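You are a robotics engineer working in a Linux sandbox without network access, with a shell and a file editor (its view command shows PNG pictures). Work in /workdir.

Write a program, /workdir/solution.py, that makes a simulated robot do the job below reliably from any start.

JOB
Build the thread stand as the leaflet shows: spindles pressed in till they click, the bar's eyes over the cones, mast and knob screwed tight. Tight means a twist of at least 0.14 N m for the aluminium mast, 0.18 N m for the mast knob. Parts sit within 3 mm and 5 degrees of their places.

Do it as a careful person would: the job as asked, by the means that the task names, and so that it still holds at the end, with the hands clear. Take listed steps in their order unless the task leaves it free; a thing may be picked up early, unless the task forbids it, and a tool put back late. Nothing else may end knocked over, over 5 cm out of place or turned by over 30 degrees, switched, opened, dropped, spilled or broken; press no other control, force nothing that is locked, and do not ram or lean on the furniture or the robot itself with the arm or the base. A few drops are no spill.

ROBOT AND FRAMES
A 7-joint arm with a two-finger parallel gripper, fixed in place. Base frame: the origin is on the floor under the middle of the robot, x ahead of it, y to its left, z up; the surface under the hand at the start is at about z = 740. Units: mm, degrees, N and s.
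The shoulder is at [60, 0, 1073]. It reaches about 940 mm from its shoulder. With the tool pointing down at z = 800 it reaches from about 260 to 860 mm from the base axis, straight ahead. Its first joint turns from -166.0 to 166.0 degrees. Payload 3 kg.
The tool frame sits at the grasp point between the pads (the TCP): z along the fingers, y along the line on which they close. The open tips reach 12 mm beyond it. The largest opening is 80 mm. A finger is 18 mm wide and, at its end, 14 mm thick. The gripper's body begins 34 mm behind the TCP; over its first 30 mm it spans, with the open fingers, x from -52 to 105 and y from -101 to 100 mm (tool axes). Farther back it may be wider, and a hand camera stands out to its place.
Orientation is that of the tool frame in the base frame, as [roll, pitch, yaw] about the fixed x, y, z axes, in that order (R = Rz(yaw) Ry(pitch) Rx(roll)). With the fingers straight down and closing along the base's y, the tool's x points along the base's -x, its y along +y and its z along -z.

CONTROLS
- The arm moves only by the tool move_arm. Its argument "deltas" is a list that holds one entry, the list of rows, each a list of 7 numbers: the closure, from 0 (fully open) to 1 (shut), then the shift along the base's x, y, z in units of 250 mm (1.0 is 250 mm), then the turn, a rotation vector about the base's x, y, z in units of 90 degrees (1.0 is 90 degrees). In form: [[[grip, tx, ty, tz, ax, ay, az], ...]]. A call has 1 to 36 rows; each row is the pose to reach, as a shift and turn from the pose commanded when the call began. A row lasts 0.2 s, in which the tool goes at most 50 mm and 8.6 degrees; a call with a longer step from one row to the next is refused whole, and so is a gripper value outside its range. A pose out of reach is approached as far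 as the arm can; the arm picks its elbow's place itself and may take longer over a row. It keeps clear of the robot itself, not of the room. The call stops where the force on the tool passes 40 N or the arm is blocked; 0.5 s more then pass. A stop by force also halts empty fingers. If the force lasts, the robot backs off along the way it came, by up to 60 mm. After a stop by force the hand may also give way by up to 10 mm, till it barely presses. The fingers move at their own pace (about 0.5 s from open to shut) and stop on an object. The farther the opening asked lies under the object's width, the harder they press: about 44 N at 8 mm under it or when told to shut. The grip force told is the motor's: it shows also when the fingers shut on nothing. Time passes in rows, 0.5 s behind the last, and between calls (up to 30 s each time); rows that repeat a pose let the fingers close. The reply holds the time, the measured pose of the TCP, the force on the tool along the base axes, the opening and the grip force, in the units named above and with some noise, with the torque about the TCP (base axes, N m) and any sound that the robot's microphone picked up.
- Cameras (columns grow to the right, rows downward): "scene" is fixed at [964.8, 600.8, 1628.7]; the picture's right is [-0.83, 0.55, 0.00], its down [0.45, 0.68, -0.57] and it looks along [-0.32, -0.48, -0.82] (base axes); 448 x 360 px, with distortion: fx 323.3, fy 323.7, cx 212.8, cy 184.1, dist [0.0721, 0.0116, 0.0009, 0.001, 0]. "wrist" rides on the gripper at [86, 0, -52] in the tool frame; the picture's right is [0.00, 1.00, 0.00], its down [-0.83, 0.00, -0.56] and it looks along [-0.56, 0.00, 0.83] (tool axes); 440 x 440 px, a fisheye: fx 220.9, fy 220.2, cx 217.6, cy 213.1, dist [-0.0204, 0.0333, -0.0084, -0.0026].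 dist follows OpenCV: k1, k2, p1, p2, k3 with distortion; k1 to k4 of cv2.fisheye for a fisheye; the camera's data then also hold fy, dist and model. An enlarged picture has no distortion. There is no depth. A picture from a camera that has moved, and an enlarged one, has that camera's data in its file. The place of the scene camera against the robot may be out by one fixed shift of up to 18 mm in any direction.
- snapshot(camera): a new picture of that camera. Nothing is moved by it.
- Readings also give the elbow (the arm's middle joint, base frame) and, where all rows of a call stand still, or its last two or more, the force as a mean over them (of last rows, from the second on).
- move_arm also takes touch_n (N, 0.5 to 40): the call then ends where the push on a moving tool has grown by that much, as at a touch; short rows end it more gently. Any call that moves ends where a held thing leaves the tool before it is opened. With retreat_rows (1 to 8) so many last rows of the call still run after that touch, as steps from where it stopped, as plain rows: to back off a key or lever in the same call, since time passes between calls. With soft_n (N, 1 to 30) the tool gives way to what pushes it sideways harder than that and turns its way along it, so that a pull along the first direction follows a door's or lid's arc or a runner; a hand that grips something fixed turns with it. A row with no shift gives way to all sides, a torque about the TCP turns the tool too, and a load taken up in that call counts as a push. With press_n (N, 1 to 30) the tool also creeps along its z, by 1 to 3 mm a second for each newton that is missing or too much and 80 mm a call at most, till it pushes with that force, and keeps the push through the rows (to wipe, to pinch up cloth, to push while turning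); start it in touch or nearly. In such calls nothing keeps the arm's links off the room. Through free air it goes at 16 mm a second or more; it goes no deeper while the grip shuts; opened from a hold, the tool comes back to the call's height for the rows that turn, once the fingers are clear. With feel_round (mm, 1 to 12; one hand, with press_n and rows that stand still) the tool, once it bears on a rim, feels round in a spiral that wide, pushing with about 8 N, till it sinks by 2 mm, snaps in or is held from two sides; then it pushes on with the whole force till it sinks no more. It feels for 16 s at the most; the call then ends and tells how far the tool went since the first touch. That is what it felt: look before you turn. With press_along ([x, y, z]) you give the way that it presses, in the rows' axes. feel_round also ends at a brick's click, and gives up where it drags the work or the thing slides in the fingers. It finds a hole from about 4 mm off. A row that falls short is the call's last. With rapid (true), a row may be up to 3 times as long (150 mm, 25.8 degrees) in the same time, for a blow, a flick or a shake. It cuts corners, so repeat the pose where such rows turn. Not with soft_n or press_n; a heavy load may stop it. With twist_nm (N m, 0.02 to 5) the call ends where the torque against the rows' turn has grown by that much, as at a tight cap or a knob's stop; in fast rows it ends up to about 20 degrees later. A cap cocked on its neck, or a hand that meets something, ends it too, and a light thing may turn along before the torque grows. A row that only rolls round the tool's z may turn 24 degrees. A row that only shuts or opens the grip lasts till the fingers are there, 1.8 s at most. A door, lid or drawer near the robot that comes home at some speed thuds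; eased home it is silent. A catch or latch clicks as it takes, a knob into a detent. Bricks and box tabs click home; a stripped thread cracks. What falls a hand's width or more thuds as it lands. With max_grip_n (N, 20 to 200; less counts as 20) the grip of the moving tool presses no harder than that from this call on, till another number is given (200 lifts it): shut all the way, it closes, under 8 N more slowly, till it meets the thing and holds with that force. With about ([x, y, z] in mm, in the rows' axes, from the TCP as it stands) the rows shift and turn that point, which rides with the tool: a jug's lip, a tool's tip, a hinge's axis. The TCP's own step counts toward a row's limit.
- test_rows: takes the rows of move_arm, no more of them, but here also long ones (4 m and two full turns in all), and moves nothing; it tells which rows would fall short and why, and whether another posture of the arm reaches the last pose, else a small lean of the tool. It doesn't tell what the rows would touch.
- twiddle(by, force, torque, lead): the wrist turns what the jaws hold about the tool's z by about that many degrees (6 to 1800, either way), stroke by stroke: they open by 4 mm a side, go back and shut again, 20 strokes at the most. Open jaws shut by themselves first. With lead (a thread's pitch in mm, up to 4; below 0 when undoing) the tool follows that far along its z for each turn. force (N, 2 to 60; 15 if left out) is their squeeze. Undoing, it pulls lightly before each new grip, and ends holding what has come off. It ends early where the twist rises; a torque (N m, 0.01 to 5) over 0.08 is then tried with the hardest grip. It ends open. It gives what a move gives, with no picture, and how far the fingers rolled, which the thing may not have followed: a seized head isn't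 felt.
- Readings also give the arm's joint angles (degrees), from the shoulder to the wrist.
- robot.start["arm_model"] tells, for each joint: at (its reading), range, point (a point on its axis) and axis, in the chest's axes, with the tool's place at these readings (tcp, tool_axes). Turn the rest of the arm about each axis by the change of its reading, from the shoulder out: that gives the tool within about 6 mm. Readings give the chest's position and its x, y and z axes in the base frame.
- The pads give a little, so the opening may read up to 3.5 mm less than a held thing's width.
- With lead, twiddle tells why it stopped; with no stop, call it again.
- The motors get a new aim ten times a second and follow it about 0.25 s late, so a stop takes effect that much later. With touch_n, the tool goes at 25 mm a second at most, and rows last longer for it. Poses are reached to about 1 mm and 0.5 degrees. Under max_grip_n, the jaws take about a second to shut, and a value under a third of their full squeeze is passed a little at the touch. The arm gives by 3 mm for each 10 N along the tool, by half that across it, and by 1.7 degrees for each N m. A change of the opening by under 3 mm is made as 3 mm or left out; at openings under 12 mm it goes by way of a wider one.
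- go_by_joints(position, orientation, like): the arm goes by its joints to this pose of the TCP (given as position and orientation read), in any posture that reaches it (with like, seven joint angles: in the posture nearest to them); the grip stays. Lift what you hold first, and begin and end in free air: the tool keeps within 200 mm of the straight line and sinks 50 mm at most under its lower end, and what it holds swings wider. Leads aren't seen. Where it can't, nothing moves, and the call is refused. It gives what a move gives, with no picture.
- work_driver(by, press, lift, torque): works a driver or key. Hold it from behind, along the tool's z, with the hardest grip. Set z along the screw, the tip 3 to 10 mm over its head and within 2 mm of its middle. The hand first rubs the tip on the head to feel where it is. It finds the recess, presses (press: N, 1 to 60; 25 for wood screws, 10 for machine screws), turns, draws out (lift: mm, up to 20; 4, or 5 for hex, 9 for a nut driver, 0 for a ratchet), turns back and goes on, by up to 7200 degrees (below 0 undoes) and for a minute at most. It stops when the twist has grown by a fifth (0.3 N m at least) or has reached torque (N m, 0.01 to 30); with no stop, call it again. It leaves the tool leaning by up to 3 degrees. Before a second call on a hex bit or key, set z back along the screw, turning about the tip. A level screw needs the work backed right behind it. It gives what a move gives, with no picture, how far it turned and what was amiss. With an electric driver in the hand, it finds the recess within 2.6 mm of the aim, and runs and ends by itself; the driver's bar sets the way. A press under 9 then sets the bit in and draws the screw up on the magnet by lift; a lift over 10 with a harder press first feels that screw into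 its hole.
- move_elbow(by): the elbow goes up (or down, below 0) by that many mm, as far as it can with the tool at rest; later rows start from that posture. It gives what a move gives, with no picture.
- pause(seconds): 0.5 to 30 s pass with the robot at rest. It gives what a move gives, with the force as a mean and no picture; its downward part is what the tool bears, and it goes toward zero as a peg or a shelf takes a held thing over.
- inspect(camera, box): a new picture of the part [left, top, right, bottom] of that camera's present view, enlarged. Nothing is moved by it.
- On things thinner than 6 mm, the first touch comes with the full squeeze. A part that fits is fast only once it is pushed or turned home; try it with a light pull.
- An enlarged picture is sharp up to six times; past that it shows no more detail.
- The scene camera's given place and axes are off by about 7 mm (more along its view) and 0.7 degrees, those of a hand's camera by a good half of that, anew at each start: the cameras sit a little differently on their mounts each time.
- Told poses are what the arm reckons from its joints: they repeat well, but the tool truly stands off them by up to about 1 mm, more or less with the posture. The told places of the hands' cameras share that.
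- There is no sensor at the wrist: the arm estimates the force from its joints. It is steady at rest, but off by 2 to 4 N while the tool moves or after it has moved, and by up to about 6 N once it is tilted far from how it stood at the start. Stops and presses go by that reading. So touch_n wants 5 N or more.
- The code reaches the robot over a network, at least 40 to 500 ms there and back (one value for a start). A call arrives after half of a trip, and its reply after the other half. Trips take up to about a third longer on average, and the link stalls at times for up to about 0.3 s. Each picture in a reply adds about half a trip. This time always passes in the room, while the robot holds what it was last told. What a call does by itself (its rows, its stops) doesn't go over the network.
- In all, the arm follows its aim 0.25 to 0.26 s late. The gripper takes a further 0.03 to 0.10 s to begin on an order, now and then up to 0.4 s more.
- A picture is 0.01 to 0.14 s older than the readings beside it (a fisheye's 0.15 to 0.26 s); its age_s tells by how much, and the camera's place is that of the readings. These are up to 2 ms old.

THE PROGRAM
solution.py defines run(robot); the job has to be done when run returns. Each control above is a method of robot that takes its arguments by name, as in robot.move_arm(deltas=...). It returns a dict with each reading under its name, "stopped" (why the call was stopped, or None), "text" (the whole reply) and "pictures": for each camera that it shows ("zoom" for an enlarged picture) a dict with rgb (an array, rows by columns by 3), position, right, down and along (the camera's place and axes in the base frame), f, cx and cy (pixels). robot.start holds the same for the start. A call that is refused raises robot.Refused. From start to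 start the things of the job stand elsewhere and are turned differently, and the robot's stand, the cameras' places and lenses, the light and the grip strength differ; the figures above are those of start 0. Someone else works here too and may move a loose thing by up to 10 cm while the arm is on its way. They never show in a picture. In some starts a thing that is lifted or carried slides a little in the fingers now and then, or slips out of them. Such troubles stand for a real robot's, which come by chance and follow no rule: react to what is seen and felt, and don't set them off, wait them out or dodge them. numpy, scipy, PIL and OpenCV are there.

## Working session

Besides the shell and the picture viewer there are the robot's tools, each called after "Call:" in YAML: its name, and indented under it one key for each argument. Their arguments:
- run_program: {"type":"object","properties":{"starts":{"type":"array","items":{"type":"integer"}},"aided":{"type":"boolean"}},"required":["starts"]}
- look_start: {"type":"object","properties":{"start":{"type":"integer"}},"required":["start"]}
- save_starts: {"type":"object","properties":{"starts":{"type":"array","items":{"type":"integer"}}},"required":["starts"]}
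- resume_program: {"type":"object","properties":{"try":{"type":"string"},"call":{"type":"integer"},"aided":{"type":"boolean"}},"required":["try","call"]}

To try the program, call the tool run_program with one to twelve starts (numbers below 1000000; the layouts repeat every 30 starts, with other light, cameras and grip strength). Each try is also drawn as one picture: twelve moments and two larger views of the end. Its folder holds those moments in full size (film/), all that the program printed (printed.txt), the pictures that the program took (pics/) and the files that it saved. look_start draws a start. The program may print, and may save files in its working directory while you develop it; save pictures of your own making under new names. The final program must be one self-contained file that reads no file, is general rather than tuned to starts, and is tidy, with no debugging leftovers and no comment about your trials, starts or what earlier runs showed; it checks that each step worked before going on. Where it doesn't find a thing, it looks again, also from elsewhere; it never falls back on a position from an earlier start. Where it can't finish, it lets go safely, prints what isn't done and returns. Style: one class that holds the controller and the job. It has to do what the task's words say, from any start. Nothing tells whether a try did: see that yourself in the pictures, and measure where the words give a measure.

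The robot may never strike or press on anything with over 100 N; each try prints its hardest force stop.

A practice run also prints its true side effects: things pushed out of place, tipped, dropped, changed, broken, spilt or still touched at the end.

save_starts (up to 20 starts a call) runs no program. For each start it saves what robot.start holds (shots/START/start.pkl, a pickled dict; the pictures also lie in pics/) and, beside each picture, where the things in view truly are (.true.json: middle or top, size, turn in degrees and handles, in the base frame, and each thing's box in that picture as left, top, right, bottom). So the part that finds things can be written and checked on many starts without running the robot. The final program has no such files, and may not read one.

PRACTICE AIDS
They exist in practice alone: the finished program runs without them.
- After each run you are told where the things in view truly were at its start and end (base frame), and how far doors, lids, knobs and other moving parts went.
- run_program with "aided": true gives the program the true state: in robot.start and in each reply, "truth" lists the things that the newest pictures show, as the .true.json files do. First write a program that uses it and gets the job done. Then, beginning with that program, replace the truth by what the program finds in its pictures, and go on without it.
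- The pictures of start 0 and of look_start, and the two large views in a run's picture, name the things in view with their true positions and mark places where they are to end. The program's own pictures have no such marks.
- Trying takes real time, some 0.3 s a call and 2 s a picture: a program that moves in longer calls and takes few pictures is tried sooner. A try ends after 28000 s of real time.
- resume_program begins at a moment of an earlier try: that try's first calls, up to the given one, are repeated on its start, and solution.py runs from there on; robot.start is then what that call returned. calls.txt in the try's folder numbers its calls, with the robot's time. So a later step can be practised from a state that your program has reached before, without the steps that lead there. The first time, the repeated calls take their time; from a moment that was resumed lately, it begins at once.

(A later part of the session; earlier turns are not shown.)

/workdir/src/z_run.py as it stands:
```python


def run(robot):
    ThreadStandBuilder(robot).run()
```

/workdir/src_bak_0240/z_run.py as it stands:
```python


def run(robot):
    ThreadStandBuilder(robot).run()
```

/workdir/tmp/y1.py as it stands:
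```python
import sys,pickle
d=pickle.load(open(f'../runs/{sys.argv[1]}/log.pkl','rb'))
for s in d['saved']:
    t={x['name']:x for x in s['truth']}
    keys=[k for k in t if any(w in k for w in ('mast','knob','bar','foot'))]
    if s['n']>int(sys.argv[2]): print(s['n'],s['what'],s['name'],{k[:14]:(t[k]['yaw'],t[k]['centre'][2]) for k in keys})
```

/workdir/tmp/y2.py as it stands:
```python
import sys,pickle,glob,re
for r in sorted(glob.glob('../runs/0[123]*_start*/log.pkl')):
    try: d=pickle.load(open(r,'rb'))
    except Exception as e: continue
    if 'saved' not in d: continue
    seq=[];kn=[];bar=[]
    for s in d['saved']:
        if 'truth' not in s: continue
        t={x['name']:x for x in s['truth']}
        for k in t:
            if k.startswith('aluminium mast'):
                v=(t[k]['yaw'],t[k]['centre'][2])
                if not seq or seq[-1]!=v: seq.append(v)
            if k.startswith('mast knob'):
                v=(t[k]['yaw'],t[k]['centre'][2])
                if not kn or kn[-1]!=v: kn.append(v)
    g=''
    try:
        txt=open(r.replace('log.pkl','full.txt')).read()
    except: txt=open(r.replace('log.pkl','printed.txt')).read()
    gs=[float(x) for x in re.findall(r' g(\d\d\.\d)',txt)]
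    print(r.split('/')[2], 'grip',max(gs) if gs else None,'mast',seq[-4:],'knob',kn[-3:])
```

Call:
run_program:
  starts: [44,46,31,37,42,38]
  aided: true

```text
start 44: the program ran to its end; ended at 1020 s after 322 calls; force stops 1, the hardest at 76 N; side effects: none; picture: runs/033_start44/film.png
truly, at the start (base frame, mm): oblong iron foot middle [570.0, 549.0, 757.0], turned 169.0 degrees; cone holder middle [672.0, 141.0, 756.0], turned -23.0 degrees; red thread cone middle [578.0, 256.0, 792.0], turned -25.0 degrees; cone holder middle [668.0, 395.0, 764.0], turned -104.0 degrees; blue thread cone middle [695.0, 260.0, 800.0], turned 55.0 degrees; thread guide bar middle [379.0, 685.0, 760.0], turned 138.0 degrees; wooden spindle middle [352.0, 588.0, 800.0], turned 138.0 degrees; wooden spindle middle [308.0, 629.0, 800.0], turned 138.0 degrees; aluminium mast middle [254.0, 677.0, 844.0], turned 138.0 degrees; mast knob middle [182.0, 666.0, 748.0], turned -80.0 degrees; thread stand leaflet middle [342.0, 264.0, 873.0], turned 131.0 degrees
truly, at the end (base frame, mm): oblong iron foot middle [569.0, 551.0, 757.0], turned 167.0 degrees; cone holder middle [512.0, 564.0, 786.0], turned -25.0 degrees; red thread cone middle [626.0, 538.0, 825.0], turned -73.0 degrees; cone holder middle [626.0, 538.0, 786.0], turned -156.0 degrees; blue thread cone middle [513.0, 564.0, 825.0], turned -172.0 degrees; thread guide bar middle [570.0, 551.0, 941.0], turned 167.0 degrees; wooden spindle middle [626.0, 538.0, 809.0], turned 119.0 degrees; wooden spindle middle [513.0, 564.0, 809.0], turned 117.0 degrees; aluminium mast middle [569.0, 551.0, 858.0], turned 112.0 degrees; mast knob middle [569.0, 551.0, 953.0], turned -115.0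 degrees; thread stand leaflet middle [342.0, 264.0, 873.0], turned 131.0 degrees; mast board middle [331.0, 669.0, 754.0], turned 138.0 degrees; cone board middle [689.0, 322.0, 744.0], turned 135.0 degrees
The thread stand is built.

start 46: the program ran to its end; ended at 911 s after 319 calls; force stops 0; side effects: none; picture: runs/033_start46/film.png
truly, at the start (base frame, mm): oblong iron foot middle [526.0, 582.0, 757.0], turned 63.0 degrees; cone holder middle [751.0, 354.0, 764.0], turned 125.0 degrees; red thread cone middle [748.0, 234.0, 800.0], turned -57.0 degrees; cone holder middle [696.0, 429.0, 762.0], turned -52.0 degrees; blue thread cone middle [642.0, 290.0, 800.0], turned -35.0 degrees; thread guide bar middle [398.0, 752.0, 760.0], turned 136.0 degrees; wooden spindle middle [367.0, 656.0, 800.0], turned 136.0 degrees; wooden spindle middle [324.0, 698.0, 800.0], turned 136.0 degrees; aluminium mast middle [273.0, 748.0, 844.0], turned 136.0 degrees; mast knob middle [273.0, 651.0, 748.0], turned -54.0 degrees
truly, at the end (base frame, mm): oblong iron foot middle [526.0, 582.0, 757.0], turned 63.0 degrees; cone holder middle [500.0, 531.0, 786.0], turned -72.0 degrees; red thread cone middle [499.0, 530.0, 825.0], turned 151.0 degrees; cone holder middle [552.0, 634.0, 786.0], turned -83.0 degrees; blue thread cone middle [553.0, 633.0, 825.0], turned 2.0 degrees; thread guide bar middle [526.0, 582.0, 941.0], turned 63.0 degrees; wooden spindle middle [500.0, 531.0, 809.0], turned 123.0 degrees; aluminium mast middle [526.0, 582.0, 858.0], turned 113.0 degrees; mast knob middle [526.0, 582.0, 953.0], turned -81.0 degrees; thread stand leaflet middle [378.0, 311.0, 873.0], turned 132.0 degrees
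The thread stand is built.

start 31: the program ran to its end; ended at 1178 s after 442 calls; force stops 1, the hardest at 43 N; side effects: none; picture: runs/033_start31/film.png
truly, at the start (base frame, mm): oblong iron foot middle [600.0, 522.0, 757.0], turned -22.0 degrees; cone holder middle [784.0, 178.0, 762.0], turned -57.0 degrees; red thread cone middle [631.0, 105.0, 762.0], turned 110.0 degrees; cone holder middle [702.0, 312.0, 764.0], turned 166.0 degrees; blue thread cone middle [584.0, 241.0, 792.0], turned -93.0 degrees; thread guide bar middle [429.0, 646.0, 760.0], turned 130.0 degrees; wooden spindle middle [388.0, 554.0, 800.0], turned 130.0 degrees; wooden spindle middle [350.0, 600.0, 800.0], turned 130.0 degrees; aluminium mast middle [304.0, 656.0, 844.0], turned 130.0 degrees; mast knob middle [285.0, 528.0, 748.0], turned -150.0 degrees; thread stand leaflet middle [310.0, 283.0, 873.0], turned 137.0 degrees; mast board middle [378.0, 637.0, 754.0], turned 130.0 degrees
truly, at the end (base frame, mm): oblong iron foot middle [600.0, 522.0, 757.0], turned -22.0 degrees; cone holder middle [654.0, 500.0, 786.0], turned 12.0 degrees; red thread cone middle [547.0, 544.0, 825.0], turned -152.0 degrees; cone holder middle [547.0, 544.0, 786.0], turned -123.0 degrees; blue thread cone middle [655.0, 500.0, 825.0], turned -6.0 degrees; thread guide bar middle [600.0, 522.0, 941.0], turned 158.0 degrees; wooden spindle middle [546.0, 544.0, 809.0], turned 28.0 degrees; wooden spindle middle [654.0, 500.0, 809.0], turned 108.0 degrees; aluminium mast middle [600.0, 522.0, 858.0], turned 104.0 degrees; mast knob middle [600.0, 522.0, 953.0], turned -169.0 degrees; thread stand leaflet middle [310.0, 283.0, 873.0], turned 137.0 degrees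; mast board middle [378.0, 637.0, 754.0], turned 130.0 degrees
the first spindle does not go into its place. | the first holder has been moved. | the first holder does not go into its place. | stop on wayw 8: the held thing left the | stop on wayw 4: the held thing left the | The thread stand is built.

start 37: the program ran to its end; ended at 942 s after 309 calls; force stops 0; side effects: none; picture: runs/033_start37/film.png
truly, at the start (base frame, mm): oblong iron foot middle [542.0, 426.0, 757.0], turned -125.0 degrees; cone holder middle [803.0, 159.0, 764.0], turned -143.0 degrees; red thread cone middle [603.0, 243.0, 792.0], turned -42.0 degrees; cone holder middle [719.0, 90.0, 756.0], turned -19.0 degrees; blue thread cone middle [694.0, 206.0, 800.0], turned 0.0 degrees; thread guide bar middle [435.0, 640.0, 760.0], turned 157.0 degrees; wooden spindle middle [441.0, 540.0, 800.0], turned 157.0 degrees; wooden spindle middle [386.0, 563.0, 800.0], turned 157.0 degrees; aluminium mast middle [320.0, 592.0, 844.0], turned 157.0 degrees; mast knob middle [266.0, 586.0, 753.0], turned 89.0 degrees; thread stand leaflet middle [335.0, 277.0, 873.0], turned 130.0 degrees
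truly, at the end (base frame, mm): oblong iron foot middle [542.0, 426.0, 757.0], turned -125.0 degrees; cone holder middle [508.0, 378.0, 786.0], turned -48.0 degrees; red thread cone middle [575.0, 474.0, 825.0], turned 42.0 degrees; cone holder middle [575.0, 473.0, 786.0], turned 105.0 degrees; blue thread cone middle [507.0, 378.0, 825.0], turned -158.0 degrees; thread guide bar middle [542.0, 426.0, 941.0], turned -125.0 degrees; wooden spindle middle [508.0, 379.0, 809.0], turned 138.0 degrees; aluminium mast middle [542.0, 426.0, 858.0], turned 130.0 degrees; mast knob middle [542.0, 426.0, 953.0], turned 20.0 degrees; thread stand leaflet middle [335.0, 277.0, 873.0], turned 130.0 degrees; mast board middle [394.0, 609.0, 754.0], turned 157.0 degrees
The thread stand is built.

start 42: the program ran to its end; ended at 867 s after 316 calls; force stops 0; side effects: none; picture: runs/033_start42/film.png
truly, at the start (base frame, mm): oblong iron foot middle [447.0, 493.0, 757.0], turned 93.0 degrees; cone holder middle [566.0, 329.0, 764.0], turned -145.0 degrees; red thread cone middle [735.0, 337.0, 800.0], turned 88.0 degrees; cone holder middle [683.0, 413.0, 764.0], turned -150.0 degrees; blue thread cone middle [625.0, 201.0, 792.0], turned 38.0 degrees; thread guide bar middle [314.0, 704.0, 760.0], turned 126.0 degrees; wooden spindle middle [267.0, 615.0, 800.0], turned 126.0 degrees; wooden spindle middle [232.0, 664.0, 800.0], turned 126.0 degrees; aluminium mast middle [190.0, 722.0, 844.0], turned 126.0 degrees; mast knob middle [204.0, 625.0, 754.0], turned 23.0 degrees; thread stand leaflet middle [201.0, 415.0, 873.0], turned 135.0 degrees; cone board middle [654.0, 357.0, 744.0], turned 135.0 degrees; mast board middle [262.0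, 698.0, 754.0], turned 126.0 degrees
truly, at the end (base frame, mm): oblong iron foot middle [447.0, 493.0, 757.0], turned 93.0 degrees; cone holder middle [450.0, 435.0, 786.0], turned 117.0 degrees; red thread cone middle [450.0, 435.0, 825.0], turned -14.0 degrees; cone holder middle [444.0, 551.0, 786.0], turned -83.0 degrees; blue thread cone middle [444.0, 551.0, 825.0], turned 157.0 degrees; thread guide bar middle [446.0, 492.0, 941.0], turned 93.0 degrees; aluminium mast middle [447.0, 493.0, 858.0], turned 98.0 degrees; mast knob middle [447.0, 493.0, 953.0], turned -41.0 degrees; thread stand leaflet middle [201.0, 415.0, 873.0], turned 135.0 degrees; cone board middle [654.0, 357.0, 744.0], turned 135.0 degrees
the knob has been moved. | The thread stand is built.

start 38: the program ran to its end; ended at 1098 s after 378 calls; force stops 0; side effects: none; picture: runs/033_start38/film.png
truly, at the start (base frame, mm): oblong iron foot middle [696.0, -60.0, 757.0], turned -1.0 degrees; cone holder middle [684.0, -365.0, 761.0], turned -114.0 degrees; red thread cone middle [598.0, -327.0, 800.0], turned -146.0 degrees; cone holder middle [703.0, -167.0, 764.0], turned 62.0 degrees; blue thread cone middle [674.0, -250.0, 800.0], turned -100.0 degrees; thread guide bar middle [637.0, 257.0, 760.0], turned 89.0 degrees; wooden spindle middle [547.0, 213.0, 800.0], turned 89.0 degrees; wooden spindle middle [548.0, 273.0, 800.0], turned 89.0 degrees; aluminium mast middle [549.0, 345.0, 844.0], turned 89.0 degrees; mast knob middle [639.0, 359.0, 756.0], turned 89.0 degrees; thread stand leaflet middle [405.0, -80.0, 873.0], turned 100.0 degrees; mast board middle [593.0, 282.0, 754.0], turned 89.0 degrees
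truly, at the end (base frame, mm): oblong iron foot middle [696.0, -60.0, 757.0], turned -1.0 degrees; cone holder middle [638.0, -59.0, 786.0], turned 94.0 degrees; red thread cone middle [638.0, -59.0, 825.0], turned -67.0 degrees; cone holder middle [754.0, -61.0, 786.0], turned 59.0 degrees; blue thread cone middle [754.0, -61.0, 825.0], turned -67.0 degrees; thread guide bar middle [696.0, -60.0, 941.0], turned -1.0 degrees; wooden spindle middle [638.0, -58.0, 809.0], turned 58.0 degrees; wooden spindle middle [754.0, -61.0, 809.0], turned 10.0 degrees; mast knob middle [696.0, -60.0, 953.0], turned 44.0 degrees; thread stand leaflet middle [405.0, -80.0, 873.0], turned 100.0 degrees; cone board middle [664.0, -248.0, 744.0], turned 85.0 degrees
stop on wayw 9: the held thing left the | the second spindle has been moved. | the first holder does not go into its place. | The thread stand is built.
```

```bash
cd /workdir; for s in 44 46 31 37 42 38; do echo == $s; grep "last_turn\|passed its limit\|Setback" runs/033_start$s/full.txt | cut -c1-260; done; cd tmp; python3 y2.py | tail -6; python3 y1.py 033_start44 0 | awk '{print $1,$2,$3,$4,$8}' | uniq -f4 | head
```

```text
== 44
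  #70 move_arm {'touch_n': 29} p[513.3, 562.6, 827.6] d[0. 0. 0.] F[-2.4, -4.4, 3.8] T[-0.04, 0.14, -0.05] w12.0 g30.8 q[ 54  48  -4  83   4  49 -99] heard: snap stops so far: 1, the hardest at 76 N stopped in row 15: the force on the tool passed its limit at 
[352s cpu 31] last_turn mast 0.5706905248759971
[989s cpu 58] last_turn knob 0.360215323351314
== 46
[366s cpu 62] last_turn mast 0.33941749906520347
[889s cpu 93] last_turn knob 0.39993461589696117
== 31
Setback: the first spindle does not go into its place.
Setback: the first spindle does not go into its place.
  #98 move_arm {'touch_n': 29} p[655.4, 499.0, 826.2] d[0. 0. 0.] F[-2.5, -0.7, 3.7] T[0.14, -0.05, 0.08] w11.5 g22.8 q[40 61  0 59  0 60 67] heard: snap stops so far: 1, the hardest at 43 N stopped in row 15: the force on the tool passed its limit at 43 N (th
[427s cpu 34] last_turn mast 0.3602137209628887
Setback: the first holder has been moved.
Setback: the first holder does not go into its place.
Setback: stopped on the way: stopped in row 8: the held thing left the tool; the commanded pose is now the measured one.
Setback: stopped on the way: stopped in row 4: the held thing left the tool; the commanded pose is now the measured one.
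[1151s cpu 87] last_turn knob 0.37949990501252884
== 37
[327s cpu 32] last_turn mast 0.3801399042939292
[916s cpu 58] last_turn knob 0.41017530999306856
== 42
[308s cpu 29] last_turn mast 0.3500121241841138
Setback: the knob has been moved.
[841s cpu 58] last_turn knob 0.6
== 38
Setback: stopped on the way: stopped in row 9: the held thing left the tool; the commanded pose is now the measured one.
Setback: the second spindle has been moved.
[488s cpu 46] last_turn mast 0.3199201309534224
Setback: the first holder does not go into its place.
[1070s cpu 73] last_turn knob 0.48999999999999994
033_start31 grip 24.0 mast [(130.0, 844.0), (103.0, 896.0), (104.0, 858.0)] knob [(-168.0, 987.0), (-170.0, 954.0), (-169.0, 953.0)]
033_start37 grip 26.9 mast [(157.0, 844.0), (130.0, 896.0), (130.0, 858.0)] knob [(21.0, 987.0), (-90.0, 954.0), (20.0, 953.0)]
033_start38 grip 37.7 mast [(89.0, 844.0), (50.0, 895.0), (50.0, 858.0)] knob [(48.0, 987.0), (-54.0, 954.0), (44.0, 953.0)]
033_start42 grip 35.8 mast [(126.0, 844.0), (98.0, 895.0), (98.0, 858.0)] knob [(-35.0, 987.0), (-137.0, 954.0), (-41.0, 953.0)]
033_start44 grip 31.8 mast [(138.0, 844.0), (113.0, 896.0), (112.0, 858.0)] knob [(-112.0, 988.0), (149.0, 954.0), (-115.0, 953.0)]
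033_start46 grip 31.6 mast [(136.0, 844.0), (113.0, 895.0), (113.0, 858.0)] knob [(-76.0, 987.0), (178.0, 954.0), (-81.0, 953.0)]
14 survey None {'oblong 757.0),
30 refine first spindle (169.0,
44 refine foot {'oblong 757.0),
46 hold first spindle (169.0,
65 refine foot {'oblong 757.0),
67 hold second spindle (169.0,
74 refine mast {'oblong 757.0),
110 refine first holder (167.0,
122 refine foot {'oblong 757.0),
123 hold first holder (167.0,
```

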